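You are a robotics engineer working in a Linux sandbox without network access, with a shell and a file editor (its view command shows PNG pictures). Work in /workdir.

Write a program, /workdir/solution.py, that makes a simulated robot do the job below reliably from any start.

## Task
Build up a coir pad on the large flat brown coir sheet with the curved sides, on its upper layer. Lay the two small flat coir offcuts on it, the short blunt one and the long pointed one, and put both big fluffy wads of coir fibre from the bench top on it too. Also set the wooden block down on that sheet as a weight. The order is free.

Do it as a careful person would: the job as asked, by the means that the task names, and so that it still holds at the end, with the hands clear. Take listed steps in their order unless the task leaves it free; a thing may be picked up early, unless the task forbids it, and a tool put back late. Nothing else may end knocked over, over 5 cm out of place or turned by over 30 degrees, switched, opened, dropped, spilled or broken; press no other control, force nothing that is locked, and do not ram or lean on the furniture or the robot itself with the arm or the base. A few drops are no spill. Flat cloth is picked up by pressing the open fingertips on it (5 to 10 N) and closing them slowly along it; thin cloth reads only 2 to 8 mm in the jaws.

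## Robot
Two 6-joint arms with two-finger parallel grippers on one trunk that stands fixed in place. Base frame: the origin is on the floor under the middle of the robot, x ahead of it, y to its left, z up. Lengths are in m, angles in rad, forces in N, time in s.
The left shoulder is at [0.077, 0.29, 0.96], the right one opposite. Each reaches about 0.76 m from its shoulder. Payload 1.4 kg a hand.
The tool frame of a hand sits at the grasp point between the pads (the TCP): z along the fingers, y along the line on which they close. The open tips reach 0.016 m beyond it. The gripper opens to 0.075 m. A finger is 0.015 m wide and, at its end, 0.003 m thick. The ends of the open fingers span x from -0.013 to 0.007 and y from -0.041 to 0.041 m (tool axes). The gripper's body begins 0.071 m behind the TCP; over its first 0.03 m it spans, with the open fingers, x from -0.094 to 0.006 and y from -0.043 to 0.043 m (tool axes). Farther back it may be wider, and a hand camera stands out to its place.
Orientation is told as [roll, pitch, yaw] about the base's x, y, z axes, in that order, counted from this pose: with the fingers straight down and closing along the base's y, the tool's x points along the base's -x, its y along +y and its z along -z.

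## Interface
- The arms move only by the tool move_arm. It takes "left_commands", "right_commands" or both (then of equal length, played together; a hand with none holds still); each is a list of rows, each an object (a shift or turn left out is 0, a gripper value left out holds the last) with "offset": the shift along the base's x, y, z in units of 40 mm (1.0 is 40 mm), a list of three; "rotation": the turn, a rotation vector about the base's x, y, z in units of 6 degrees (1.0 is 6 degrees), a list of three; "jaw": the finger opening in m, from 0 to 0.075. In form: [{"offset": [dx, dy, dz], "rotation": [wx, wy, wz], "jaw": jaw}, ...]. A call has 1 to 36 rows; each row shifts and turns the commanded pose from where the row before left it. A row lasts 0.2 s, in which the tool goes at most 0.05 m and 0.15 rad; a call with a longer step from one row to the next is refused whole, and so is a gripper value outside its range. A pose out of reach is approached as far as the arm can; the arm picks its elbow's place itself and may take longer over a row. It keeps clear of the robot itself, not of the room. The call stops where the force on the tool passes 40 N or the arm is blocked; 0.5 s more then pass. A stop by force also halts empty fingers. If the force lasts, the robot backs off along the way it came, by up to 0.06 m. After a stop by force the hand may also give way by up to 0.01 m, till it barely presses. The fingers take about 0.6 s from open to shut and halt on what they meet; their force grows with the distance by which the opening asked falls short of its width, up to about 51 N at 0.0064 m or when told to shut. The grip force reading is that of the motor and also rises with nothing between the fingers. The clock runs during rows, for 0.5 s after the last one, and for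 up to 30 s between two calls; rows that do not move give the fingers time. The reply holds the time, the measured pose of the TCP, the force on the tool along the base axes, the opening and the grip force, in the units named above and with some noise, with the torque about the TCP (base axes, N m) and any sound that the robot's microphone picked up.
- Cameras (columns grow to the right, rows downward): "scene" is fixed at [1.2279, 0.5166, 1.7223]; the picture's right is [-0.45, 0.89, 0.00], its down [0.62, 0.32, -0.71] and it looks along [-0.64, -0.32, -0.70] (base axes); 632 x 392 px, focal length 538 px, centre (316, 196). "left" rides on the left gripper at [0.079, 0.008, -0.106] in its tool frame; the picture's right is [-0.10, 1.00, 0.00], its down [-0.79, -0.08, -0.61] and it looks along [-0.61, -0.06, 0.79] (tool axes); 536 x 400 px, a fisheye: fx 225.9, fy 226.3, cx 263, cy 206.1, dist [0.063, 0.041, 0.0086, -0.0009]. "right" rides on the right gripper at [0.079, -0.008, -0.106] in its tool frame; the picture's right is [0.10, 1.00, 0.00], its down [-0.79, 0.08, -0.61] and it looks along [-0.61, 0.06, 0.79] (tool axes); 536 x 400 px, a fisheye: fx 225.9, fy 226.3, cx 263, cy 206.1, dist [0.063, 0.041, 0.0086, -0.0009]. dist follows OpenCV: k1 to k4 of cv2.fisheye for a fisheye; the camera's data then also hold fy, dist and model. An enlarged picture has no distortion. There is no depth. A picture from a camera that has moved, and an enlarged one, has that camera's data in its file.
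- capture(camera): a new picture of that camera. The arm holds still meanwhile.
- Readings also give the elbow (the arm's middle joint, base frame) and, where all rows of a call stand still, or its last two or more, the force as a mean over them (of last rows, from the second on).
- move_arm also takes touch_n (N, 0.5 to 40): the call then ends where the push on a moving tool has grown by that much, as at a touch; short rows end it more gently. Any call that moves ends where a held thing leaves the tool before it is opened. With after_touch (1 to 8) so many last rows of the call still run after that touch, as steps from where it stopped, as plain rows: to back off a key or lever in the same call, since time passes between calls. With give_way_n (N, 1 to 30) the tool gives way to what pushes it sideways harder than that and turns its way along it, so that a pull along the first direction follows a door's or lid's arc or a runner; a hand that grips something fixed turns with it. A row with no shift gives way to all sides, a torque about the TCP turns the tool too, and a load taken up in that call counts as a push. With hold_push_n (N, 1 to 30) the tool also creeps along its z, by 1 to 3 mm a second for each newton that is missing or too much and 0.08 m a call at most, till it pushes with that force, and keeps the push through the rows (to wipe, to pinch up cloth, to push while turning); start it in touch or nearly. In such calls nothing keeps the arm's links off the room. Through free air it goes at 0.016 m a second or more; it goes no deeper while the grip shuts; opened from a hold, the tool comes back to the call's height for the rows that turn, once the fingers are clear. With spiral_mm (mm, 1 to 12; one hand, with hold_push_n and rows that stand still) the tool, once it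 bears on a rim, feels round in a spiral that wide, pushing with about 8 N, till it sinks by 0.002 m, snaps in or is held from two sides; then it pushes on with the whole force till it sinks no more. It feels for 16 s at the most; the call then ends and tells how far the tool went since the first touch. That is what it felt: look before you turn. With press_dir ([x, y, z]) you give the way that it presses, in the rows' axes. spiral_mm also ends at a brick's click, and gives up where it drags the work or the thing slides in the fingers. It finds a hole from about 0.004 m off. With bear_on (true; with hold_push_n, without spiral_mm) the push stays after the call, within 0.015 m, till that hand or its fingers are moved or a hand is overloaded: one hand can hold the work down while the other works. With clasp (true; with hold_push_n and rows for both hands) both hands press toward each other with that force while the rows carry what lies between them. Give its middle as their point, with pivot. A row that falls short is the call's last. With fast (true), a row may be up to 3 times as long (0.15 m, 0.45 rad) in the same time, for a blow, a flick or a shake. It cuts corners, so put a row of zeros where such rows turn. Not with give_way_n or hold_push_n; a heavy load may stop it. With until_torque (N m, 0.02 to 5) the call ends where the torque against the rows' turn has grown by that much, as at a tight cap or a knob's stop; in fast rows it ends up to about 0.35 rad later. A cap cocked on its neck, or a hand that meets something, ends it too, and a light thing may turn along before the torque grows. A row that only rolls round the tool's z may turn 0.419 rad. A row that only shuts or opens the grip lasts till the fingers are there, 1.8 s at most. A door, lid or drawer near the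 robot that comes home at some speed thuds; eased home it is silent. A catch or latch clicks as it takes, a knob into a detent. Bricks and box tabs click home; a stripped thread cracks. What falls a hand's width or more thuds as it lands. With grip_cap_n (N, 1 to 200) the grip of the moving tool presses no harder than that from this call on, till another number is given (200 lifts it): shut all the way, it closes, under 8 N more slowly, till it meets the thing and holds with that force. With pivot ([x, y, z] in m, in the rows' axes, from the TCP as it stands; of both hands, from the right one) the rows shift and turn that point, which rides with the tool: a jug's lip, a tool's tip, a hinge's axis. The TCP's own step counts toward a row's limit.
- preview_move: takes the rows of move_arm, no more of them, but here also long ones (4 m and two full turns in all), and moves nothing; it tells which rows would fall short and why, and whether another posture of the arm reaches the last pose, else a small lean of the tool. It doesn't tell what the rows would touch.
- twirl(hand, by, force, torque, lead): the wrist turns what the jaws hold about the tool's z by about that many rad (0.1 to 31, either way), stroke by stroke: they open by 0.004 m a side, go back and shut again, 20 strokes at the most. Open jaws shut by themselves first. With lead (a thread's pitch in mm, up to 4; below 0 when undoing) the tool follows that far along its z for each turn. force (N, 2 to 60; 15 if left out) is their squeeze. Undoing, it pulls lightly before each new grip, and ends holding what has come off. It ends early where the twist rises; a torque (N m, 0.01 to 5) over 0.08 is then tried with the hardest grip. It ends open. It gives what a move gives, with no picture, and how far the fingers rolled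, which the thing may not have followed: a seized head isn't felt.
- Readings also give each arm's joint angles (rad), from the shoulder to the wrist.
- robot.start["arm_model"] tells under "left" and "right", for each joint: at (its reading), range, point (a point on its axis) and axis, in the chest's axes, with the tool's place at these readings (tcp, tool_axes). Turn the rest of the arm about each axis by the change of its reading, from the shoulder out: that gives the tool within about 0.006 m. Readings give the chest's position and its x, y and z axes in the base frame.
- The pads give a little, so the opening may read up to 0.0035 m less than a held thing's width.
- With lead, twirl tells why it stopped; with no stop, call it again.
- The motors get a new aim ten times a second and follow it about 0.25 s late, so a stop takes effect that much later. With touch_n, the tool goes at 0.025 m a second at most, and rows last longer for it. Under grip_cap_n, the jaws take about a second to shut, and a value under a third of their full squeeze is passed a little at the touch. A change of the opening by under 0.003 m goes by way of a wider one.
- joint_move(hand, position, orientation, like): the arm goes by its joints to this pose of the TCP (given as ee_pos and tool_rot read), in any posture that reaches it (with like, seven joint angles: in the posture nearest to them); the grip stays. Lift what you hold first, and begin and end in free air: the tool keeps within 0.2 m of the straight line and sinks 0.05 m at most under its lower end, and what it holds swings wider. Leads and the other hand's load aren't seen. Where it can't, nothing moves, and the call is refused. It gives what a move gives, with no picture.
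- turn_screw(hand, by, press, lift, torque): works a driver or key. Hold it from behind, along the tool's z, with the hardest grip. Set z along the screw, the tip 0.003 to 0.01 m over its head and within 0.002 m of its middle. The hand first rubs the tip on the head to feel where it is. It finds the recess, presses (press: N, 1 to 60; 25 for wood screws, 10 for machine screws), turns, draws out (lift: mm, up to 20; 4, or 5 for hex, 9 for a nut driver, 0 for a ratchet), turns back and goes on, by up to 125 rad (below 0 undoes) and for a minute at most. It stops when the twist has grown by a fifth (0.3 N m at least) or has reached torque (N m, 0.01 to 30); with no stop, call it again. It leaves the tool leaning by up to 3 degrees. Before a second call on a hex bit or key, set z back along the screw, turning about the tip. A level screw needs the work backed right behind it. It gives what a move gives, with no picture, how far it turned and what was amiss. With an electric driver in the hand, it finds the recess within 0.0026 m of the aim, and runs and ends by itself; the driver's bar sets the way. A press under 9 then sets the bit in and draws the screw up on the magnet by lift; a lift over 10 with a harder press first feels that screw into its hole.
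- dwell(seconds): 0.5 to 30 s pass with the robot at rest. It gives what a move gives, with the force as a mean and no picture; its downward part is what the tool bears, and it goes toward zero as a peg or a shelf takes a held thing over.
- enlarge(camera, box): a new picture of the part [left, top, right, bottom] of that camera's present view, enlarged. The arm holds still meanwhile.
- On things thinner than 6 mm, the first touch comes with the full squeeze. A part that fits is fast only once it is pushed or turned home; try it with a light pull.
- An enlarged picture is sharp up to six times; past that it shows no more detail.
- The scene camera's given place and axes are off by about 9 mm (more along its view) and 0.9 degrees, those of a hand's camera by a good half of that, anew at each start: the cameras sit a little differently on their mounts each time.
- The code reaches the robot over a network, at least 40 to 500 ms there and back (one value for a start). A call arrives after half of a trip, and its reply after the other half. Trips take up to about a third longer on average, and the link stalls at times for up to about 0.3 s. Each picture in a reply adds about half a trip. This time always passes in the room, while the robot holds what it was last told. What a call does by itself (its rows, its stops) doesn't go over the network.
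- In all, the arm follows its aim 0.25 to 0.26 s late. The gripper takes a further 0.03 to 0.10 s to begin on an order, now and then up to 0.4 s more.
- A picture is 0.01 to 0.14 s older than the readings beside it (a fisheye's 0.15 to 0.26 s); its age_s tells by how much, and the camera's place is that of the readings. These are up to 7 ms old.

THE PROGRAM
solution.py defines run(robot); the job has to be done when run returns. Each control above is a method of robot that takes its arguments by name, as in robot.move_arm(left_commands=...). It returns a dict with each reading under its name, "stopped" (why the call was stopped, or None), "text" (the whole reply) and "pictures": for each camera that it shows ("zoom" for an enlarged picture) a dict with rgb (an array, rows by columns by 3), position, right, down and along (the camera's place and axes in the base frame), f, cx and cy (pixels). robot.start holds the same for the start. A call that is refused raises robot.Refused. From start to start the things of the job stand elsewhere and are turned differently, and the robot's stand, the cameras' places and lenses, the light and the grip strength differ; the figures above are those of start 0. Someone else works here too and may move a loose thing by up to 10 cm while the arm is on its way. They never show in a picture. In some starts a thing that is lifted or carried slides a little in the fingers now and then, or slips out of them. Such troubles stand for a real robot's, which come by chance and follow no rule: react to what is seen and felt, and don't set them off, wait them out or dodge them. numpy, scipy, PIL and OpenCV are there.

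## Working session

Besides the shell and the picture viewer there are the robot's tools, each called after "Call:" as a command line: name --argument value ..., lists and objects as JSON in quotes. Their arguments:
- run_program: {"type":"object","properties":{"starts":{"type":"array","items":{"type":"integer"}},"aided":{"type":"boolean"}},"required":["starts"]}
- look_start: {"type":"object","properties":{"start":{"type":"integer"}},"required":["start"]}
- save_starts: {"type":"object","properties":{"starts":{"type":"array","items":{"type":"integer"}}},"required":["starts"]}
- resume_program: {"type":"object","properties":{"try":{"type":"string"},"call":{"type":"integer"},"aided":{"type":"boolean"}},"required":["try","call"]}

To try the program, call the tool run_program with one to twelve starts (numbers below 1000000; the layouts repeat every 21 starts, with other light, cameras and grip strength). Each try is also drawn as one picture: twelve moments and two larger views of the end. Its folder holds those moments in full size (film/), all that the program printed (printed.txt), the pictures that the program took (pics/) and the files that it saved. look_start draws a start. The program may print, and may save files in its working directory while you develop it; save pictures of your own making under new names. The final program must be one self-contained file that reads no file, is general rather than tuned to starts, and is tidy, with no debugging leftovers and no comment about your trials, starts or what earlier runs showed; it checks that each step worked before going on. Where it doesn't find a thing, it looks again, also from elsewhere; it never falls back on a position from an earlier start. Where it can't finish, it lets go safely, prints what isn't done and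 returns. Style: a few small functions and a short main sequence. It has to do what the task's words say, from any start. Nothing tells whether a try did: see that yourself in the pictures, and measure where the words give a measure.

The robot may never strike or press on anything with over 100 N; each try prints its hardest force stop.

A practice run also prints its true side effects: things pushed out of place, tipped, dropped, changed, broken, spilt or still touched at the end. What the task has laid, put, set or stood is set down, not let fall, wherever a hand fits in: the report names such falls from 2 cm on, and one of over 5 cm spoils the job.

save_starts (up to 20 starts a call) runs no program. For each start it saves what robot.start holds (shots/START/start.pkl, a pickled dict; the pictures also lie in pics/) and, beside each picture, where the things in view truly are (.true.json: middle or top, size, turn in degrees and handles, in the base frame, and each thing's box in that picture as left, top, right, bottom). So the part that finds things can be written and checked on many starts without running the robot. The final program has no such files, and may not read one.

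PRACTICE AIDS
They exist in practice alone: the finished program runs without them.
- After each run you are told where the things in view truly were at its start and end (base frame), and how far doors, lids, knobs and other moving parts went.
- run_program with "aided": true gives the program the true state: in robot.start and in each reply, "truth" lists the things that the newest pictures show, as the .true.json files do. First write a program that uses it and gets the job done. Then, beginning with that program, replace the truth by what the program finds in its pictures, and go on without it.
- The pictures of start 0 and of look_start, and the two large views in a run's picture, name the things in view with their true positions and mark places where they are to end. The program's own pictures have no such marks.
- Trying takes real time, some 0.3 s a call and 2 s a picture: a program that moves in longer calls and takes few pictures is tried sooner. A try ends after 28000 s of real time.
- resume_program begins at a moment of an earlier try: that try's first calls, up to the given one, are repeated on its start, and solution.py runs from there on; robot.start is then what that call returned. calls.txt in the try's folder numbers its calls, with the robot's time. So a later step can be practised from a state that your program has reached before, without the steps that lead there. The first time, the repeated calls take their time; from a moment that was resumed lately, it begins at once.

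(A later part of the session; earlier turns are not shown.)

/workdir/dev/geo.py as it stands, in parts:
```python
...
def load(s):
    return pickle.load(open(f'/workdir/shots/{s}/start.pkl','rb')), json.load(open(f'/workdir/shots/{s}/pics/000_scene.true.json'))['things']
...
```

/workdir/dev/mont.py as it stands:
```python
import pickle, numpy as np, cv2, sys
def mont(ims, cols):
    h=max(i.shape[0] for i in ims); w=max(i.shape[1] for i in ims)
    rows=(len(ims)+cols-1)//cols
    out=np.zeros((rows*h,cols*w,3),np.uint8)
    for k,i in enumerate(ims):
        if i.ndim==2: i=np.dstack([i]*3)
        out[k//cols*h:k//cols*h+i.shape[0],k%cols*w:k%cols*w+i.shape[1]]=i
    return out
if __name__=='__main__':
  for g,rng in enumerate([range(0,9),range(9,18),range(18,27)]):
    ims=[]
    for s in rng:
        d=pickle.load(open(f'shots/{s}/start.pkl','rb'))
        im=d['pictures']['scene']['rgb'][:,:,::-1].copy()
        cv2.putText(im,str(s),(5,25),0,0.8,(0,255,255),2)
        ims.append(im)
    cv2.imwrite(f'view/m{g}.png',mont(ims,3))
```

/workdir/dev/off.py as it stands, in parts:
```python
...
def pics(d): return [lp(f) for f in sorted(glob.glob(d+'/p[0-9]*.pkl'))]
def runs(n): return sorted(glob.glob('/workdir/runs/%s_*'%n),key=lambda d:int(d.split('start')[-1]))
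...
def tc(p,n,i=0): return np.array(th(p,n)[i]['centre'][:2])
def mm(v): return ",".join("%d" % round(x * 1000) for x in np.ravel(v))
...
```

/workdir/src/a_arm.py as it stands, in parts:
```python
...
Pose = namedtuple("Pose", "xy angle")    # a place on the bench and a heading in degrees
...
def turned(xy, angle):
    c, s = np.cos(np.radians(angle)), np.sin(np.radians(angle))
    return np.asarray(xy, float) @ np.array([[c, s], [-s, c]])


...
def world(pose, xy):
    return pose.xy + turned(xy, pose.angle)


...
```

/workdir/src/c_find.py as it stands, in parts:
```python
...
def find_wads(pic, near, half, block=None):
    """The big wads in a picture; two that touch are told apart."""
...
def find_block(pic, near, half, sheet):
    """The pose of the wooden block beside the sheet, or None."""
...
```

Call:
run_program --starts '[0,1,4,9]' --aided true

```text
start 0: the program ran to its end; ended at 273 s after 172 calls; force stops 0; side effects: none; picture: runs/024_start0/film.png
truly, at the start (base frame, m): narrow coir offcut middle [0.48, -0.25, 0.751], its own corners [[0.438, -0.246, 0.751], [0.45, -0.277, 0.751], [0.518, -0.253, 0.751], [0.514, -0.226, 0.751]], 100% lying open; pale coir ply middle [0.515, -0.029, 0.752], its own corners [[0.346, 0.035, 0.752], [0.349, -0.064, 0.752], [0.682, -0.126, 0.752], [0.687, 0.057, 0.752]], 100% lying open; pointed coir offcut middle [0.367, -0.182, 0.751], its own corners [[0.289, -0.184, 0.751], [0.289, -0.19, 0.751], [0.447, -0.183, 0.751], [0.442, -0.154, 0.751]], 100% lying open; coir wad middle [0.483, 0.163, 0.77]; coir wad middle [0.651, 0.182, 0.763]; wooden pressing block middle [0.641, 0.409, 0.77], turned -167.0 degrees; long coir sheet middle [0.525, -0.029, 0.751], its own corners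 [[0.326, 0.036, 0.751], [0.328, -0.064, 0.751], [0.722, -0.126, 0.751], [0.729, 0.054, 0.751]], 100% lying open
truly, at the end (base frame, m): narrow coir offcut middle [0.373, -0.018, 0.76], its own corners [[0.358, -0.05, 0.753], [0.391, -0.046, 0.754], [0.389, 0.009, 0.753], [0.362, 0.016, 0.753]], 100% lying open; pale coir ply middle [0.515, -0.029, 0.752], its own corners [[0.346, 0.035, 0.752], [0.349, -0.064, 0.752], [0.682, -0.126, 0.752], [0.687, 0.057, 0.752]], 100% lying open; pointed coir offcut middle [0.48, -0.069, 0.759], its own corners [[0.41, -0.045, 0.753], [0.408, -0.049, 0.753], [0.541, -0.1, 0.753], [0.551, -0.072, 0.753]], 100% lying open; coir wad middle [0.483, 0.163, 0.77]; coir wad middle [0.651, 0.182, 0.763]; wooden pressing block middle [0.641, 0.409, 0.77], turned -167.0 degrees; long coir sheet middle [0.525, -0.029, 0.751], its own corners [[0.326, 0.036, 0.751], [0.328, -0.064, 0.751], [0.722, -0.126, 0.751], [0.729, 0.054, 0.751]], 100% lying open; stapler arm middle [0.445, 0.598, 0.788], turned to -0.0 degrees (shut 0.0, open 5.0); black stapler middle [0.445, 0.6, 0.77], turned -82.0 degrees; plywood glue board middle [0.62, 0.585, 0.754], turned -90.0 degrees
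truly, parts that move: stapler arm turns from 0 (shut) to 5 (open) degrees: -0 at the start, -0 to -0 on the way, -0 at the end

start 1: the program ran to its end; ended at 300 s after 162 calls; force stops 0; side effects: none; picture: runs/024_start1/film.png
truly, at the start (base frame, m): narrow coir offcut middle [0.43, -0.3, 0.751], its own corners [[0.388, -0.296, 0.751], [0.4, -0.327, 0.751], [0.468, -0.303, 0.751], [0.464, -0.276, 0.751]], 100% lying open; pale coir ply middle [0.465, -0.079, 0.752], its own corners [[0.296, -0.015, 0.752], [0.299, -0.114, 0.752], [0.632, -0.176, 0.752], [0.637, 0.007, 0.752]], 100% lying open; pointed coir offcut middle [0.317, -0.232, 0.751], its own corners [[0.239, -0.234, 0.751], [0.239, -0.24, 0.751], [0.397, -0.233, 0.751], [0.392, -0.204, 0.751]], 100% lying open; coir wad middle [0.433, 0.113, 0.77]; coir wad middle [0.601, 0.132, 0.763]; wooden pressing block middle [0.53, 0.337, 0.77], turned 116.0 degrees; long coir sheet middle [0.475, -0.079, 0.751], its own corners [[0.276, -0.014, 0.751], [0.278, -0.114, 0.751], [0.672, -0.176, 0.751], [0.679, 0.004, 0.751]], 100% lying open
truly, at the end (base frame, m): narrow coir offcut middle [0.331, -0.062, 0.76], its own corners [[0.316, -0.094, 0.753], [0.349, -0.09, 0.753], [0.342, -0.034, 0.753], [0.315, -0.031, 0.754]], 100% lying open; pale coir ply middle [0.465, -0.079, 0.752], its own corners [[0.296, -0.015, 0.752], [0.299, -0.114, 0.752], [0.632, -0.176, 0.752], [0.637, 0.007, 0.752]], 100% lying open; pointed coir offcut middle [0.44, -0.113, 0.764], its own corners [[0.377, -0.085, 0.787], [0.374, -0.09, 0.788], [0.504, -0.147, 0.757], [0.513, -0.118, 0.755]], 100% lying open; coir wad middle [0.433, 0.113, 0.77]; coir wad middle [0.601, 0.132, 0.763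]; wooden pressing block middle [0.53, 0.337, 0.77], turned 116.0 degrees; long coir sheet middle [0.475, -0.079, 0.751], its own corners [[0.276, -0.014, 0.751], [0.278, -0.114, 0.751], [0.672, -0.176, 0.751], [0.679, 0.004, 0.751]], 100% lying open; stapler arm middle [0.395, 0.548, 0.788], turned to -0.0 degrees (shut 0.0, open 5.0); black stapler middle [0.395, 0.55, 0.77], turned -82.0 degrees; plywood glue board middle [0.57, 0.535, 0.754], turned -90.0 degrees; wooden stirring stick middle [0.56, 0.635, 0.753], turned 2.0 degrees; sponge middle [0.806, -0.195, 0.766]
truly, parts that move: stapler arm turns from 0 (shut) to 5 (open) degrees: -0 at the start, -0 to -0 on the way, -0 at the end

start 4: the program ran to its end; ended at 411 s after 235 calls; force stops 0; side effects: none; picture: runs/024_start4/film.png
truly, at the start (base frame, m): narrow coir offcut middle [0.38, -0.25, 0.751], its own corners [[0.338, -0.246, 0.751], [0.35, -0.277, 0.751], [0.418, -0.253, 0.751], [0.414, -0.226, 0.751]], 100% lying open; pale coir ply middle [0.415, -0.029, 0.752], its own corners [[0.246, 0.035, 0.752], [0.249, -0.064, 0.752], [0.582, -0.126, 0.752], [0.587, 0.057, 0.752]], 100% lying open; pointed coir offcut middle [0.267, -0.182, 0.751], its own corners [[0.189, -0.184, 0.751], [0.189, -0.19, 0.751], [0.347, -0.183, 0.751], [0.342, -0.154, 0.751]], 100% lying open; coir wad middle [0.383, 0.163, 0.77]; coir wad middle [0.551, 0.182, 0.763]; wooden pressing block middle [0.405, 0.329, 0.77], turned -95.0 degrees; long coir sheet middle [0.425, -0.029, 0.751], its own corners [[0.226, 0.036, 0.751], [0.228, -0.064, 0.751], [0.622, -0.126, 0.751], [0.629, 0.054, 0.751]], 100% lying open
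truly, at the end (base frame, m): narrow coir offcut middle [0.28, -0.013, 0.759], its own corners [[0.266, -0.045, 0.753], [0.299, -0.04, 0.754], [0.291, 0.016, 0.753], [0.264, 0.018, 0.754]], 100% lying open; pale coir ply middle [0.415, -0.029, 0.752], its own corners [[0.246, 0.035, 0.752], [0.249, -0.064, 0.752], [0.582, -0.126, 0.752], [0.587, 0.057, 0.752]], 100% lying open; pointed coir offcut middle [0.387, -0.068, 0.761], its own corners [[0.322, -0.037, 0.773], [0.32, -0.042, 0.774], [0.447, -0.105, 0.754], [0.459, -0.077, 0.754]], 100% lying open; coir wad middle [0.383, 0.163, 0.77]; coir wad middle [0.551, 0.182, 0.763]; wooden pressing block middle [0.405, 0.329, 0.77], turned -95.0 degrees; long coir sheet middle [0.425, -0.029, 0.751], its own corners [[0.226, 0.036, 0.751], [0.228, -0.064, 0.751], [0.622, -0.126, 0.751], [0.629, 0.054, 0.751]], 100% lying open; stapler arm middle [0.345, 0.598, 0.788], turned to -0.0 degrees (shut 0.0, open 5.0); black stapler middle [0.345, 0.6, 0.77], turned -82.0 degrees; plywood glue board middle [0.52, 0.585, 0.754], turned -90.0 degrees; wooden stirring stick middle [0.51, 0.685, 0.753], turned 2.0 degrees; sponge middle [0.752, -0.145, 0.766]
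truly, parts that move: stapler arm turns from 0 (shut) to 5 (open) degrees: -0 at the start, -0 to -0 on the way, -0 at the end

start 9: the program ran to its end; ended at 336 s after 166 calls; force stops 0; side effects: none; picture: runs/024_start9/film.png
truly, at the start (base frame, m): narrow coir offcut middle [0.43, -0.35, 0.751], its own corners [[0.388, -0.346, 0.751], [0.4, -0.377, 0.751], [0.468, -0.353, 0.751], [0.464, -0.326, 0.751]], 100% lying open; pale coir ply middle [0.465, -0.129, 0.752], its own corners [[0.296, -0.065, 0.752], [0.299, -0.164, 0.752], [0.632, -0.226, 0.752], [0.637, -0.043, 0.752]], 100% lying open; pointed coir offcut middle [0.317, -0.282, 0.751], its own corners [[0.239, -0.284, 0.751], [0.239, -0.29, 0.751], [0.397, -0.283, 0.751], [0.392, -0.254, 0.751]], 100% lying open; coir wad middle [0.433, 0.063, 0.77]; coir wad middle [0.601, 0.082, 0.763]; wooden pressing block middle [0.737, 0.218, 0.77], turned -137.0 degrees; long coir sheet middle [0.475, -0.129, 0.751], its own corners [[0.276, -0.064, 0.751], [0.278, -0.164, 0.751], [0.672, -0.226, 0.751], [0.679, -0.046, 0.751]], 100% lying open
truly, at the end (base frame, m): narrow coir offcut middle [0.33, -0.114, 0.759], its own corners [[0.315, -0.146, 0.753], [0.349, -0.143, 0.753], [0.341, -0.085, 0.753], [0.314, -0.084, 0.754]], 100% lying open; pale coir ply middle [0.465, -0.129, 0.752], its own corners [[0.296, -0.065, 0.752], [0.299, -0.164, 0.752], [0.632, -0.226, 0.752], [0.637, -0.043, 0.752]], 100% lying open; pointed coir offcut middle [0.434, -0.167, 0.757], its own corners [[0.365, -0.141, 0.753], [0.363, -0.146, 0.753], [0.496, -0.196, 0.753], [0.504, -0.167, 0.755]], 100% lying open; coir wad middle [0.433, 0.063, 0.77]; coir wad middle [0.601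, 0.082, 0.763]; wooden pressing block middle [0.737, 0.218, 0.77], turned -137.0 degrees; long coir sheet middle [0.475, -0.129, 0.751], its own corners [[0.276, -0.064, 0.751], [0.278, -0.164, 0.751], [0.672, -0.226, 0.751], [0.679, -0.046, 0.751]], 100% lying open; stapler arm middle [0.395, 0.498, 0.788], turned to -0.0 degrees (shut 0.0, open 5.0); black stapler middle [0.395, 0.5, 0.77], turned -82.0 degrees; plywood glue board middle [0.57, 0.485, 0.754], turned -90.0 degrees; wooden stirring stick middle [0.56, 0.585, 0.753], turned 2.0 degrees; kitchen scale middle [0.48, 0.71, 0.759], turned 90.0 degrees
truly, parts that move: stapler arm turns from 0 (shut) to 5 (open) degrees: -0 at the start, -0 to -0 on the way, -0 at the end
```

```bash
cd /workdir; tail -n 20 runs/024_*/res.txt
```

```text
==> runs/024_start0/res.txt <==
narr -73 op 66 aside 7 small 0.028 | p6 g66 h1 | p6 g29 h1 | p6 g62 h1 | p7 g28 h2 | p8 g0 h2 | 0.0 miss
narr -52 op 65 aside 7 small 0.036 | p10 g66 h1 | p10 g30 h23 | p10 g61 h18 | p11 g36 h4 | p12 g2 h4 | 0.0 miss
narr -38 op 61 aside 7 small 0.028 | p14 g61 h10 | p14 g32 h25 | p14 g57 h20 | p15 g28 h6 | p16 g2 h11 | 0.0024 OK
   end -142,11,8 -157,-21,1 -124,-17,2 -126,38,1 -153,45,1 0.773 1.0 ply 0,0,0 0.752
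poin 104 op 75 aside 7 small 0.028 | p18 g75 h1 | p18 g29 h33 | p18 g71 h22 | p19 g28 h9 | p20 g2 h12 | 0.0024 OK
   noreach
   end -35,-40,7 -105,-16,1 -107,-20,1 26,-71,1 36,-43,1 0.776 1.0 ply 0,0,0 0.752

==> runs/024_start1/res.txt <==
narr -75 op 66 aside 7 small 0.036 | p6 g66 h1 | p6 g30 h23 | p6 g62 h21 | p7 g36 h7 | p8 g2 h12 | 0.0024 OK
   end -134,17,8 -149,-15,1 -116,-11,1 -123,45,1 -150,48,2 0.773 1.0 ply 0,0,0 0.752
poin 102 op 75 aside 7 small 0.036 | p10 g75 h2 | p10 g30 h26 | p10 g71 h14 | p11 g36 h38 | p12 g2 h38 | 0.0 miss
poin 102 op 75 aside 7 small 0.028 | p14 g74 h11 | p14 g31 h32 | p14 g71 h18 | p15 g28 h41 | p16 g0 h41 | 0.0 miss
poin 105 op 75 aside 7 small 0.036 | p18 g75 h14 | p18 g30 h33 | p18 g71 h20 | p19 g36 h44 | p20 g4 h43 | 0.0038 OK
   end -25,-34,12 -88,-6,35 -91,-11,36 39,-68,5 48,-39,3 0.788 1.0 ply 0,0,0 0.752

==> runs/024_start4/res.txt <==
narr -74 op 63 aside 7 small 0.028 | p6 g63 h1 | p6 g33 h17 | p6 g60 h10 | p7 g28 h3 | p8 g0 h3 | 0.0 miss
narr -62 op 62 aside 7 small 0.028 | p10 g62 h6 | p10 g29 h24 | p10 g58 h23 | p11 g28 h9 | p12 g3 h13 | 0.0031 OK
   end -135,16,7 -149,-16,1 -116,-11,2 -124,45,1 -151,47,2 0.773 1.0 ply 0,0,0 0.752
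poin 102 op 75 aside 7 small 0.036 | p14 g75 h2 | p14 g29 h27 | p14 g71 h15 | p15 g36 h40 | p16 g2 h39 | 0.0 miss
poin 104 op 75 aside 7 small 0.036 | p18 g75 h12 | p18 g29 h33 | p18 g71 h19 | p19 g36 h41 | p20 g2 h41 | 0.0 miss
poin 103 op 75 aside 7 small 0.028 | p22 g75 h16 | p22 g29 h34 | p22 g71 h22 | p23 g28 h42 | p24 g2 h42 | 0.0 miss
poin 101 op 75 aside 7 small 0.028 | p26 g75 h15 | p26 g33 h30 | p26 g71 h23 | p27 g28 h38 | p28 g3 h39 | 0.0034 OK
   end -28,-39,9 -93,-8,21 -95,-13,22 32,-76,2 44,-48,2 0.774 1.0 ply 0,0,0 0.752

==> runs/024_start9/res.txt <==
narr -74 op 65 aside 7 small 0.028 | p6 g65 h1 | p6 g30 h1 | p6 g60 h1 | p7 g28 h2 | p8 g2 h2 | 0.0 miss
narr -80 op 64 aside 7 small 0.036 | p10 g64 h1 | p10 g30 h22 | p10 g60 h18 | p11 g36 h6 | p12 g3 h11 | 0.0026 OK
   end -135,15,7 -150,-17,1 -116,-14,1 -124,44,1 -151,45,2 0.773 1.0 ply 0,0,0 0.752
poin 103 op 75 aside 7 small 0.028 | p14 g74 h2 | p14 g30 h32 | p14 g71 h23 | p15 g28 h17 | p16 g0 h16 | 0.0 miss
poin 89 op 75 aside 7 small 0.036 | p18 g75 h10 | p18 g30 h32 | p18 g71 h20 | p19 g36 h28 | p20 g2 h27 | 0.0023 OK
   end -31,-38,5 -100,-12,1 -102,-17,1 31,-67,1 39,-38,3 0.773 1.0 ply 0,0,0 0.752
```

```bash
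cd /workdir; tail -n 48 runs/013_start31/solution.py | cut -c1-240; tail -n 12 runs/012_*/res.txt runs/013_*/res.txt | cut -c1-170 | grep -v '^$'
```

```text
    q6=np.arctan2(np.cross(a5,-x)@-z,a5@-x)
    return np.array([az,q1,q3,q4,np.arcsin(z@n),q6,d])
def ok(h,p,R):
    q=ik(h,p,R); return q is not None and q[6]<0.505 and abs(q[3])<1.5 and abs(q[5])<2.0
def ori(yaw,pitch=0,roll=0): return Rot.from_euler('ZXY',[yaw,roll,-pitch],degrees=True)
def mm(v): return ','.join('%d'%round(x*1000) for x in v)
WC=[np.array([[.014,.068],[-.021,.066],[-.036,-.047],[.039,-.045]]),np.array([[.072,-.025],[.069,.018],[-.084,.045],[-.008,-.062]])]
def wadyaw(o,i):
    q=np.array(o['corners'])[:,:2]-o['centre'][:2]; q=q[:,0]+1j*q[:,1]; w=WC[i][:,0]+1j*WC[i][:,1]
    return np.degrees(np.angle(max((np.sum(np.roll(q,k)*w.conj()) for k in range(4)),key=abs)))
def desc(o,c): return mm(np.array(o['centre'])-c)
def rz(a,v): return Rot.from_euler('z',a,degrees=True).apply(np.r_[v,0])
def wad(a,home,i,tag,off,yaw,pitch,roll,gap,end,zo):
    h='left'; push=8
    o=a.thing('wad')[i]; c=np.array(o['centre'])
    if not 0.74<c[2]<0.8: return
    c[2]=0.75; w=wadyaw(o,i); g=c+rz(yaw+w,[0,off]); d=home[i]+rz(yaw,[0,off]); roll=-roll*np.sign(off)
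    R=ori(yaw+w,pitch,roll); R2=ori(yaw,pitch,roll)
    a.to(h,g+[0,0,0.11],R,tol=1,jaw=gap)
    tip=R.apply([0,0,-0.016])*[1,1,0]
    a.to(h,g-tip+[0,0,0.06],R)
    a.rows(h,[{}]*20,'press',hold_push_n=push,press_dir=[0,0,-1])
    p1=a.pos(h)+tip; F=a.last[h+'_wrist_force'][2]; t1=a.last['time_s']; c1=np.array(a.thing('wad')[i]['centre'])
    a.rows(h,[{'jaw':float(j)} for j in np.linspace(gap,0.01,7)[1:]],'close',hold_push_n=push,press_dir=[0,0,-1])
    if end>1: a.rows(h,[{'jaw':0}]*3,'shut',grip_cap_n=end)
    else: a.rows(h,[{'jaw':end}]*3,'shut')
    g2=(a.last[h+'_finger_gap'],a.last[h+'_grasp_force'])
    a.to(h,g+[0,0,0.11],R,tol=0.02)
    a.to(h,d+[0,0,0.11],R2,tol=1)
    s=f"{i} {tag} o{off} w{w:.0f} p{pitch} r{roll:.0f} {gap} {end} at {mm(p1-g)} {g2} {a.last[h+'_finger_gap']} {a.last[h+'_grasp_force']} held {desc(a.thing('wad')[i],a.pos(h)+R2.apply([0,0,-0.016])*[1,1,0]-(d-home[i]))}"
    a.to(h,d-R2.apply([0,0,-0.016])*[1,1,0]+[0,0,zo],R2)
    s+=f" |{zo} "+desc(a.thing('wad')[i],home[i])
    a.rows(h,[{'jaw':float(j)} for j in np.linspace(0.01,0.075,9)[1:]],'open',grip_cap_n=200)
    s+=" "+desc(a.thing('wad')[i],home[i])
    a.to(h,a.pos(h)+[0,0,0.08],R2,tol=1); a.rows(h,[{}]*3); print(s,'after',desc(a.thing('wad')[i],home[i]),file=open('res.txt','a'))
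    if a.thing('wad')[i]['centre'][2]>0.8: raise SystemExit
def run(robot):
    a=A(robot)
    a.jm('right',[0.3,-0.35,0.97])
    home=[np.r_[o['centre'][:2],0.75] for o in a.thing('wad')]
    home[0]+=[0.03,0.15,0]; home[1]+=[-0.07,-0.02,0]
    for pitch,roll,gap,end,zo in ((20,12,0.075,0.01,0.04),(35,15,0.075,18,0.04),(20,22,0.075,18,0.03)):
        wad(a,home,0,'C+',0.045,0,pitch,roll,gap,end,zo)
        wad(a,home,1,'B-',-0.028,-22,pitch,roll,gap,end,zo)
        wad(a,home,0,'C-',-0.04,0,pitch,roll,gap,end,zo)
        wad(a,home,1,'B+',0.028,-22,pitch,roll,gap,end,zo)
        wad(a,home,0,'B-',-0.032,-90,pitch,roll,gap,end,zo)
        wad(a,home,1,'C-',0.06,68,pitch-20,roll,gap,end,zo)
==> runs/012_start10/res.txt <==
0 C- w9 p20 8 0.01 at 1,0,32 mv 2,1 F7.8 (0.0119, 11.3) 0.0107 4.2 held ('-6,-9,-41', '1,-28,-13,24') | 4,-2,20 after -7,19,20
1 A w-3 p20 8 0.01 at -1,-9,24 mv 0,-7 F8.7 (0.0116, 14.8) 0.0113 13.9 held ('-1,0,-16', '-5,27,27,-7') | 3,0,28 after 2,16,13
0 C+ w8 p20 8 0.01 at 5,-2,31 mv 6,-2 F8.0 (0.0119, 12.7) 0.0119 13.5 held ('-1,10,-28', '-14,-10,5,5') | 7,13,21 after 3,3,20
1 B- w6 p20 8 0.01 at 3,-2,27 mv 4,1 F8.0 (0.0116, 8.6) 0.011 5.8 held ('-5,2,-35', '-14,-7,18,2') | -7,12,15 after -5,36,13
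0 B- w7 p20 8 0.01 at 11,-5,30 mv 12,-2 F7.4 (0.0113, 12.0) 0.0113 11.3 held ('-19,0,-29', '-13,-8,13,5') | -18,0,22 after -34,-5,20
1 B+ w20 p20 8 0.01 at 1,-6,26 mv 4,-3 F7.1 (0.0096, 6.2) 0.0099 6.8 held ('-3,17,-23', '12,15,-20,-13') | 7,20,21 after -7,0,13
0 B+ w17 p20 8 0.01 at -13,-3,22 mv -9,-4 F7.7 (0.0113, 23.7) 0.0113 23.1 held ('15,3,-10', '-1,10,-10,-15') | 18,-2,33 after 36,-1,20
1 D- w-5 p20 8 0.01 at -4,-3,20 mv -2,-3 F10.1 (0.0119, 15.7) 0.0113 11.8 held ('-4,-10,-6', '27,-3,-3,4') | -2,-9,35 after 6,8,13
0 E w-3 p20 14 0.01 at 16,-2,30 mv 11,-1 F14.4 (0.0099, 0.0) 0.0099 0.1 held ('-24,2,-75', '-5,-3,-6,-5') | 2,5,17 after -14,30,20
1 E w7 p20 14 0.01 at 9,-18,22 mv 5,-15 F13.2 (0.0122, 17.7) 0.0119 15.5 held ('-6,5,-4', '-16,31,31,-11') | -6,7,37 after -1,24,13
0 D+ w1 p20 8 0.02 at 2,1,16 mv 9,-4 F9.5 (0.0215, 10.0) 0.0206 6.2 held ('7,-7,11', '-12,-14,10,9') | 7,-5,54 after -20,2,20
0 D- w0 p20 8 0.02 at -2,-2,18 mv -2,7 F9.8 (0.0232, 3.0) 0.0197 3.0 held ('-2,14,-2', '-17,-21,-9,13') | 1,15,41 after -13,5,20
==> runs/012_start11/res.txt <==
0 C- w-10 p20 8 0.01 at 6,2,27 mv 6,1 F6.9 (0.0116, 13.4) 0.0112 12.0 held ('-3,-16,-29', '-25,-22,9,11') | 16,-9,22 after 7,12,20
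1 A w-10 p20 8 0.01 at 1,-9,24 mv 1,-5 F7.9 (0.0116, 7.7) 0.0105 2.2 held ('-7,-5,-32', '17,9,-18,-17') | -5,-13,16 after -17,-32,13
0 C+ w-10 p20 8 0.01 at 5,-2,31 mv 5,-2 F7.7 (0.0111, 12.7) 0.0119 10.5 held ('6,10,-29', '-12,-4,2,-8') | -3,-4,19 after -12,-39,20
1 B- w-7 p20 8 0.01 at 7,-2,21 mv 7,2 F8.1 (0.0112, 10.7) 0.0111 10.0 held ('-6,-6,-23', '-23,11,40,0') | -3,-9,25 after -2,5,14
0 B- w-10 p20 8 0.01 at 13,-4,23 mv 13,-4 F5.3 (0.0124, 19.0) 0.0121 17.4 held ('-14,3,-10', '-7,17,7,-16') | -12,0,32 after -42,4,20
1 B+ w-2 p20 8 0.01 at 0,-6,25 mv 3,-4 F7.9 (0.0099, 5.1) 0.0099 5.0 held ('5,13,-26', '15,-13,-35,4') | 8,14,22 after -8,-7,13
0 B+ w-9 p20 8 0.01 at -16,1,26 mv -9,1 F7.7 (0.0114, 17.9) 0.0122 17.0 held ('18,0,-19', '2,-17,-10,3') | 23,2,25 after 20,7,20
1 D- w-9 p20 8 0.01 at -3,-2,19 mv -1,-2 F9.8 (0.0124, 13.9) 0.0117 10.6 held ('-5,-8,-25', '-7,18,-14,-22') | -3,-10,19 after 4,-6,13
0 E w-9 p20 14 0.01 at 27,-1,27 mv 19,-2 F12.3 (0.01, 0.9) 0.0099 0.0 held ('-91,37,-87', '-3,-6,-5,-5') | -74,46,20 after -74,46,20
1 E w-0 p20 14 0.01 at 10,-14,21 mv 7,-11 F13.7 (0.0121, 14.3) 0.01 2.5 held ('-8,-6,-33', '20,1,-26,-13') | -10,-11,16 after -25,-32,13
0 D+ w-36 p20 8 0.02 at -3,1,15 mv 3,-12 F10.7 (0.0204, 4.2) 0.0204 4.0 held ('1,-13,16', '-23,-15,2,6') | 8,-10,55 after -8,-5,20
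0 D- w8 p20 8 0.02 at -6,-1,17 mv 1,5 F10.3 (0.0236, 2.3) 0.0202 3.3 held ('7,9,2', '-6,-10,2,4') | 12,10,45 after 3,4,20
==> runs/012_start15/res.txt <==
0 C- w-0 p20 8 0.02 at 1,-3,32 mv 3,0 F9.6 (0.0206, 5.9) 0.0201 3.3 held ('-6,-6,-40', '-32,-28,29,15') | -4,-6,20 after -28,-1,46
1 A w0 p20 8 0.02 at 0,-5,28 mv 1,-4 F7.4 (0.0206, 4.6) 0.0202 3.5 held ('0,1,-26', '-6,16,16,-21') | -1,-2,22 after -11,-22,13
0 C+ w-4 p20 8 0.02 at 4,-3,34 mv 4,-2 F9.2 (0.0231, 3.3) 0.0199 3.6 held ('1,12,-39', '-26,0,12,-4') | 6,13,20 after -4,0,20
1 B- w-8 p20 8 0.02 at 2,-1,26 mv 5,1 F8.5 (0.0204, 3.7) 0.0202 3.0 held ('-4,0,-33', '-34,27,39,-13') | 0,-3,16 after -3,9,13
0 B- w7 p20 8 0.02 at 13,-1,30 mv 14,-1 F7.4 (0.0204, 5.2) 0.0202 4.7 held ('-18,-1,-25', '-13,-12,15,12') | -17,-3,26 after -49,-2,20
1 B+ w8 p20 8 0.02 at 2,-6,29 mv 3,-4 F9.2 (0.019, 2.9) 0.0194 0.0 held ('3,56,-95', '-5,7,0,-1') | 1,67,15 after 2,81,16
0 B+ w-13 p20 8 0.02 at -19,2,20 mv -11,1 F8.7 (0.0213, 9.8) 0.0207 7.3 held ('20,-3,-5', '1,-7,-7,9') | 22,1,37 after 17,3,46
1 D- w14 p20 8 0.02 at -1,-7,26 mv -17,-7 F8.3 (0.0206, 4.4) 0.0197 0.1 held ('-28,25,-65', '-2,29,-18,-32') | -41,119,13 after -41,119,13
0 E w13 p20 14 0.02 at 18,-4,30 mv 9,1 F13.2 (0.0219, 10.1) 0.0201 0.0 held ('-33,16,-82', '-3,-3,-8,-6') | -92,-57,21 after -97,-66,21
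1 E w52 p20 14 0.02 at 18,-15,21 mv 16,-26 F14.0 (0.0199, 3.5) 0.0199 3.2 held ('-8,-3,11', '-1,-2,16,16') | -5,9,50 after -8,32,52
==> runs/013_start31/res.txt <==
0 C+ o0.045 w-16 p35 r-15 0.075 18 at 6,-3,28 (0.0117, 14.7) 0.0114 14.0 held -4,16,-29 |0.04 3,14,24 2,4,20 after -3,4,20
1 B- o-0.028 w-22 p35 r15 0.075 18 at 3,-2,32 (0.0099, 16.3) 0.0096 16.0 held -4,-11,-29 |0.04 1,-10,18 2,1,17 after -3,5,13
0 C- o-0.04 w15 p35 r15 0.075 18 at 10,-1,29 (0.0099, 17.8) 0.0 45.1 held -92,-16,-92 |0.04 -79,-12,20 -79,-12,20 after -79,-12,20
1 B+ o0.028 w2 p35 r-15 0.075 18 at 4,-2,30 (0.0042, 19.4) 0.0039 17.9 held 4,27,-33 |0.04 7,21,18 -5,-1,13 after -7,-1,13
0 B- o-0.032 w83 p35 r15 0.075 18 at 4,3,31 (0.0083, 21.8) 0.0083 22.4 held -24,4,-24 |0.04 -23,3,22 -12,2,27 after -26,3,20
1 C- o0.06 w7 p15 r-15 0.075 18 at 5,-1,29 (0.0083, 15.6) 0.0 45.4 held -68,-54,-89 |0.04 -66,-49,14 -66,-49,14 after -66,-49,14
0 C+ o0.045 w2 p20 r-22 0.075 18 at 4,-1,30 (0.0107, 17.5) 0.0107 17.8 held -4,15,-14 |0.03 -1,15,27 1,-3,19 after 0,-2,20
1 B- o-0.028 w-21 p20 r22 0.075 18 at 1,1,36 (0.0091, 19.3) 0.0088 19.2 held -4,-9,-27 |0.03 2,-8,14 8,10,13 after 8,10,13
0 C- o-0.04 w3 p20 r22 0.075 18 at 1,1,34 (0.0091, 20.2) 0.0026 13.6 held 9,-10,-46 |0.03 15,-7,22 12,36,20 after 12,34,20
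1 B+ o0.028 w4 p20 r-22 0.075 18 at 0,0,31 (0.0047, 21.6) 0.0044 20.9 held 3,19,-28 |0.03 6,15,15 -2,1,13 after -2,1,13
0 B- o-0.032 w-18 p20 r22 0.075 18 at 9,-1,32 (0.0099, 14.2) 0.0042 19.8 held -15,7,-37 |0.03 -7,3,20 26,7,19 after 25,8,20
1 C- o0.06 w9 p0 r-22 0.075 18 at 2,-2,32 (0.0107, 15.2) 0.001 23.8 held -20,12,-11 |0.03 -35,5,45 -54,-6,55 after -35,-42,14
==> runs/013_start36/res.txt <==
0 C+ o0.045 w-0 p20 r-12 0.075 0.01 at 9,-7,29 (0.0109, 17.6) 0.0112 15.1 held -5,16,-34 |0.04 -1,17,21 0,16,21 after -17,17,66
==> runs/013_start52/res.txt <==
0 C+ o0.045 w-6 p35 r-15 0.075 18 at 6,-2,29 (0.0117, 14.9) 0.0105 17.8 held -1,14,-28 |0.04 5,14,23 3,7,20 after 1,7,20
1 B- o-0.028 w-4 p35 r15 0.075 18 at 6,-1,29 (0.007, 24.9) 0.007 23.5 held -11,-7,-21 |0.04 -8,-7,24 -7,-5,21 after -9,-10,13
0 C- o-0.04 w14 p35 r15 0.075 18 at 7,0,30 (0.0101, 17.9) 0.0031 8.3 held -13,-7,-58 |0.04 -5,9,20 -7,44,20 after -9,47,20
1 B+ o0.028 w12 p35 r-15 0.075 18 at 3,-2,30 (0.0039, 23.7) 0.0035 22.6 held 0,24,-32 |0.04 3,21,18 -7,4,13 after -8,5,13
0 B- o-0.032 w-1 p35 r15 0.075 18 at 13,-1,26 (0.0094, 15.6) 0.0094 14.7 held -22,0,-28 |0.04 -23,-4,22 -18,-3,28 after -33,0,20
1 C- o0.06 w1 p15 r-15 0.075 18 at 3,-3,29 (0.009, 14.9) 0.0062 28.6 held -20,2,-25 |0.04 -17,5,21 0,-1,13 after -1,-1,13
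0 C+ o0.045 w-13 p20 r-22 0.075 18 at 2,-2,30 (0.0113, 16.7) 0.0113 15.5 held -2,15,-20 |0.03 2,15,25 2,-4,19 after 2,-2,20
1 B- o-0.028 w-6 p20 r22 0.075 18 at 0,-1,35 (0.0105, 16.9) 0.0101 14.1 held -6,-8,-26 |0.03 -2,-3,15 4,3,13 after 4,2,13
0 C- o-0.04 w5 p20 r22 0.075 18 at 2,1,33 (0.0113, 13.8) 0.002 14.7 held 2,-3,-57 |0.03 11,9,19 18,50,20 after 18,50,20
1 B+ o0.028 w7 p20 r-22 0.075 18 at 0,0,31 (0.0047, 21.9) 0.0047 21.1 held 2,19,-26 |0.03 5,15,16 -1,3,13 after -1,4,13
0 B- o-0.032 w-35 p20 r22 0.075 18 at 12,-28,45 (0.0097, 17.4) 0.0059 21.4 held -33,18,-35 |0.03 -30,16,16 -18,19,25 after -51,23,20
1 C- o0.06 w9 p0 r-22 0.075 18 at 2,-1,31 (0.0062, 23.7) 0.0027 19.6 held -27,-21,-58 |0.03 -11,-31,16 -7,-46,14 after -7,-46,14
```

```bash
cd /workdir/dev; cat > t.py <<'E'
from off import *
import json
def rim(w,way):
    a,c=turned(w.points,-way).T; return np.percentile(a[abs(c)<0.015],98)
for d in runs('c18'):
    P=pics(d); s=d[-7:]
    for i in (7,9,10):
        p=P[i]; sh=Pose(tc(p,'ply'),0)
        b=find_block(p,sh.xy+[0.05,0.3],0.3,sh)
        ws=find_wads(p,sh.xy+[0.05,0.2],0.3,b)
        s+=' |%d%s'%(len(ws),'b' if b else '')
        for k in ((0,1) if i==7 else (i-9,)):
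            t=tc(p,'wad',k); w=min(ws,key=lambda w:np.linalg.norm(w.xy-t)); sd=w.points.std(0)
            way=(0 if w.angle>0 else 180) if k==0 else -90
            g=world(w,turned([rim(w,way)-0.028,0],way))-t
            s+=' a%d e%.2f g%s'%(w.angle%180 if k==0 else w.angle,sd[0]/sd[1],mm(g if k==0 else turned(g,22)))
    print(s)
for n in range(21):
    T=json.load(open(glob.glob('/workdir/shots/%d/pics/*scene*.true.json'%n)[0])); T=T['things'] if isinstance(T,dict) else T
    P=[o for o in T if 'ply' in o['name'] and 'coir' in o['name']][0]['centre']; b=[o for o in T if 'block' in o['name']][0]
    print(n,mm(P[:2]),mm(b['centre'][:2]),mm(np.array(b['centre'][:2])-P[:2]),{k:v for k,v in b.items() if 'turn' in k or 'yaw' in k},end='; ')
print(b)
E
python t.py
```

```text
_start1 |2 a72 e1.13 g15,46 a-22 e1.44 g-16,-21 |2b a82 e1.26 g4,56 |1 a-24 e1.42 g-16,-29
_start4 |3 a53 e1.32 g34,37 a-25 e1.45 g-13,-25 |2b a81 e1.31 g3,51 |1 a-22 e1.47 g-16,-26
_start7 |2 a83 e1.32 g8,54 a-24 e1.47 g-14,-30 |2 a85 e1.31 g2,53 |1b a-21 e1.49 g-12,-25
_start9 |2b a85 e1.38 g7,44 a-17 e1.43 g-9,-30 |2 a86 e1.33 g5,45 |2 a-19 e1.46 g1,-32
start19 |2 a84 e1.35 g3,47 a-21 e1.46 g-11,-35 |2b a84 e1.34 g4,51 |2 a-20 e1.47 g-3,-37
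start22 |2 a77 e1.30 g13,58 a-21 e1.44 g-15,-23 |2b a83 e1.25 g5,53 |1 a-20 e1.46 g-13,-27
start26 |2 a75 e1.26 g17,52 a-22 e1.42 g-14,-30 |2 a75 e1.19 g11,49 |2 a-23 e1.48 g-12,-32
start33 |2 a82 e1.30 g6,52 a-20 e1.41 g-14,-31 |2b a82 e1.27 g5,51 |2 a-18 e1.46 g-7,-31
0 515,-29 641,409 126,438 {'yaw': -167.0}; 1 465,-79 530,337 65,416 {'yaw': 116.0}; 2 415,-29 453,349 38,378 {'yaw': 103.0}; 3 465,-79 632,280 167,359 {'yaw': 106.0}; 4 415,-29 405,329 -10,358 {'yaw': -95.0}; 5 415,-79 346,391 -69,470 {'yaw': 0.0}; 6 465,-29 633,322 168,351 {'yaw': -40.0}; 7 515,-29 669,301 154,330 {'yaw': 47.0}; 8 465,-79 456,347 -9,426 {'yaw': 159.0}; 9 465,-129 737,218 272,347 {'yaw': -137.0}; 10 415,-129 599,202 184,331 {'yaw': -108.0}; 11 415,-79 563,332 148,411 {'yaw': -6.0}; 12 415,-79 477,357 62,436 {'yaw': -114.0}; 13 465,-129 486,295 21,424 {'yaw': -170.0}; 14 415,-29 440,368 25,397 {'yaw': 14.0}; 15 415,-79 591,273 176,352 {'yaw': 85.0}; 16 415,-79 466,346 51,425 {'yaw': -60.0}; 17 415,-79 534,305 119,384 {'yaw': -136.0}; 18 465,-29 449,395 -16,424 {'yaw': -57.0}; 19 515,-79 558,373 43,452 {'yaw': 89.0}; 20 415,-79 382,316 -33,395 {'yaw': -8.0}; {'name': 'wooden pressing block', 'centre': [0.382, 0.316, 0.77], 'size': [0.11, 0.058, 0.04], 'yaw': -8.0, 'tilt': 0, 'foot_top_z': [0.75, 0.79], 'box': [392, 290, 469, 375]}
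```

```bash
cd /workdir; grep -h -B2 -E "stopped.*(force|passed)" runs/013_*/log.txt runs/012_*/log.txt | cut -c1-260 | head -24; echo; grep -h -A2 "^press" runs/013_start52/log.txt | sed -n 25,32p | cut -c1-170
```

```text
go t 201.4 [0.3704 0.0457 0.8087] e [-0.1 -0.3 -1.3] [ 0.3  0.2 -0.1] F [0.9, -1.6, 1.4] M [0.07, 0.01, -0.07] g 0.0749 0.1 
press t 206.2 [0.3731 0.0438 0.7817] e [  2.6  -2.2 -28.3] [-0.4 -0.9  0.2] F [-3.9, 2.8, 12.7] M [-0.11, 0.45, -0.18] g 0.0749 0.1 
close t 207.9 [0.3765 0.0439 0.7813] e [  6.   -2.1 -28.7] [-0.3 -1.9  0.7] F [-0.9, -0.5, 1.9] M [0.02, 0.01, 0.02] g 0.0515 1.5 stopped in row 2 (left hand): the force on the tool passed its limit a
--
go t 282.4 [0.3204 0.1681 0.812 ] e [-0.3  1.2  2. ] [-0.1  0.1 -0.1] F [0.7, -0.1, 2.3] M [0.05, 0.18, -0.07] g 0.0749 0.0 
press t 287.3 [0.3249 0.1696 0.781 ] e [  4.2   2.7 -29. ] [ 0.8 -1.7  0.4] F [-2.4, 0.5, 11.8] M [-0.13, 0.19, -0.09] g 0.0749 0.0 
close t 288.4 [0.3264 0.1737 0.7825] e [  5.7   6.8 -27.5] [ 2.6 -2.7  1.1] F [-0.5, 0.5, 1.6] M [0.06, 0.02, 0.03] g 0.064 0.3 stopped in row 1 (left hand): the force on the tool passed its limit a
--
go t 344.6 [0.3781 0.2667 0.8074] e [-1.6  0.3 -2.6] [-0.1  0.1 -0.3] F [0.8, -1.4, -0.5] M [0.05, 0.0, 0.01] g 0.0749 0.1 
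press t 349.5 [0.3842 0.2651 0.7804] e [  4.5  -1.3 -29.6] [-0.8 -1.1 -0.3] F [-4.6, 0.4, 11.6] M [0.31, 0.12, 0.0] g 0.0749 0.1 
close t 350.7 [0.3838 0.2627 0.7805] e [  4.1  -3.7 -29.5] [-2.  -1.2 -0.6] F [-1.3, -0.4, 2.1] M [-0.04, 0.03, -0.04] g 0.064 0.7 stopped in row 1 (left hand): the force on the tool passed its limit a
--
go t 374.1 [ 0.3883 -0.0063  0.8075] e [ 0.4  1.4 -2.5] [ 0.5 -0.  -0.2] F [3.9, -4.3, 0.2] M [0.06, 0.11, -0.06] g 0.0749 0.0 
press t 379.2 [ 0.3888 -0.0071  0.7864] e [  0.9   0.6 -23.6] [ 0.4 -0.3 -0.2] F [-2.0, 2.8, 9.5] M [-0.19, 0.42, -0.04] g 0.0746 0.1 
close t 386.1 [ 0.393  -0.0097  0.7825] e [  5.1  -2.  -27.5] [ 0.7 -2.2 -0.3] F [0.2, -0.4, 0.8] M [0.02, 0.02, -0.01] g 0.0312 2.5 stopped in row 4 (left hand): the force on the tool passed its limit a
--
go t 407.0 [0.4078 0.1662 0.808 ] e [-2.   1.1 -2. ] [ 0.4  0.2 -0.1] F [-5.8, 3.7, 1.6] M [-0.11, 0.0, 0.03] g 0.0749 0.1 
press t 411.8 [0.4107 0.1666 0.7837] e [  0.9   1.5 -26.3] [ 1.3 -0.4 -0.1] F [-1.7, -0.4, 10.6] M [-0.21, 0.16, 0.03] g 0.0749 0.1 
close t 413.3 [0.4109 0.1727 0.7837] e [  1.1   7.6 -26.3] [ 3.5 -1.1 -0.3] F [0.4, -0.1, 2.0] M [0.09, 0.02, 0.01] g 0.053 1.7 stopped in row 2 (left hand): the force on the tool passed its limit a
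--
go t 232.6 [0.4684 0.0846 0.8095] e [-0.3  0.1 -0.5] [-0.3  0.1  0.1] F [-3.4, 1.2, 0.1] M [-0.11, -0.07, 0.05] g 0.0749 0.0 
press t 237.1 [0.4718 0.0826 0.7805] e [  3.1  -1.9 -29.5] [-0.8 -0.3  0.2] F [-4.7, 1.5, 11.0] M [0.42, 0.18, 0.18] g 0.0749 0.1 
close t 238.3 [0.4759 0.0767 0.7812] e [  7.2  -7.8 -28.8] [-2.4 -1.4 -0.6] F [-0.4, 0.0, 1.2] M [-0.01, 0.02, -0.06] g 0.053 0.3 stopped in row 3 (left hand): the force on the tool passed its limit a
--

press t 164.2 [0.3817 0.247  0.7787] e [  5.7  -2.1 -31.3] [-1.1 -1.9 -0.6] F [-6.0, 0.6, 13.3] M [0.25, 0.22, 0.05] g 0.0745 0.0 
close t 167.7 [0.3945 0.2418 0.7751] e [ 18.5  -7.3 -34.9] [-2.5 -5.1 -1.2] F [-1.4, 1.5, 9.1] M [-0.23, 0.12, -0.09] g 0.0094 27.1 
shut t 168.9 [0.3948 0.2418 0.7752] e [ 18.8  -7.3 -34.8] [-2.6 -5.1 -1.1] F [-3.5, 1.5, 9.5] M [-0.12, 0.14, -0.07] g 0.0117 14.9 
--
press t 188.8 [0.4783 0.1892 0.7794] e [  6.5  -0.8 -30.6] [ 0.2 -1.6  0.3] F [-5.3, 2.4, 10.6] M [-0.22, 0.29, -0.17] g 0.0745 0.0 
close t 192.2 [0.4914 0.1898 0.7748] e [ 19.6  -0.2 -35.2] [ 0.5 -5.   0.8] F [-4.3, 2.0, 10.1] M [0.1, 0.05, 0.0] g 0.0117 9.1 
shut t 193.4 [0.492  0.1895 0.7754] e [ 20.2  -0.5 -34.6] [ 0.7 -5.3  1. ] F [-2.8, 1.5, 9.3] M [0.15, 0.03, -0.02] g 0.007 24.9 
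--
```

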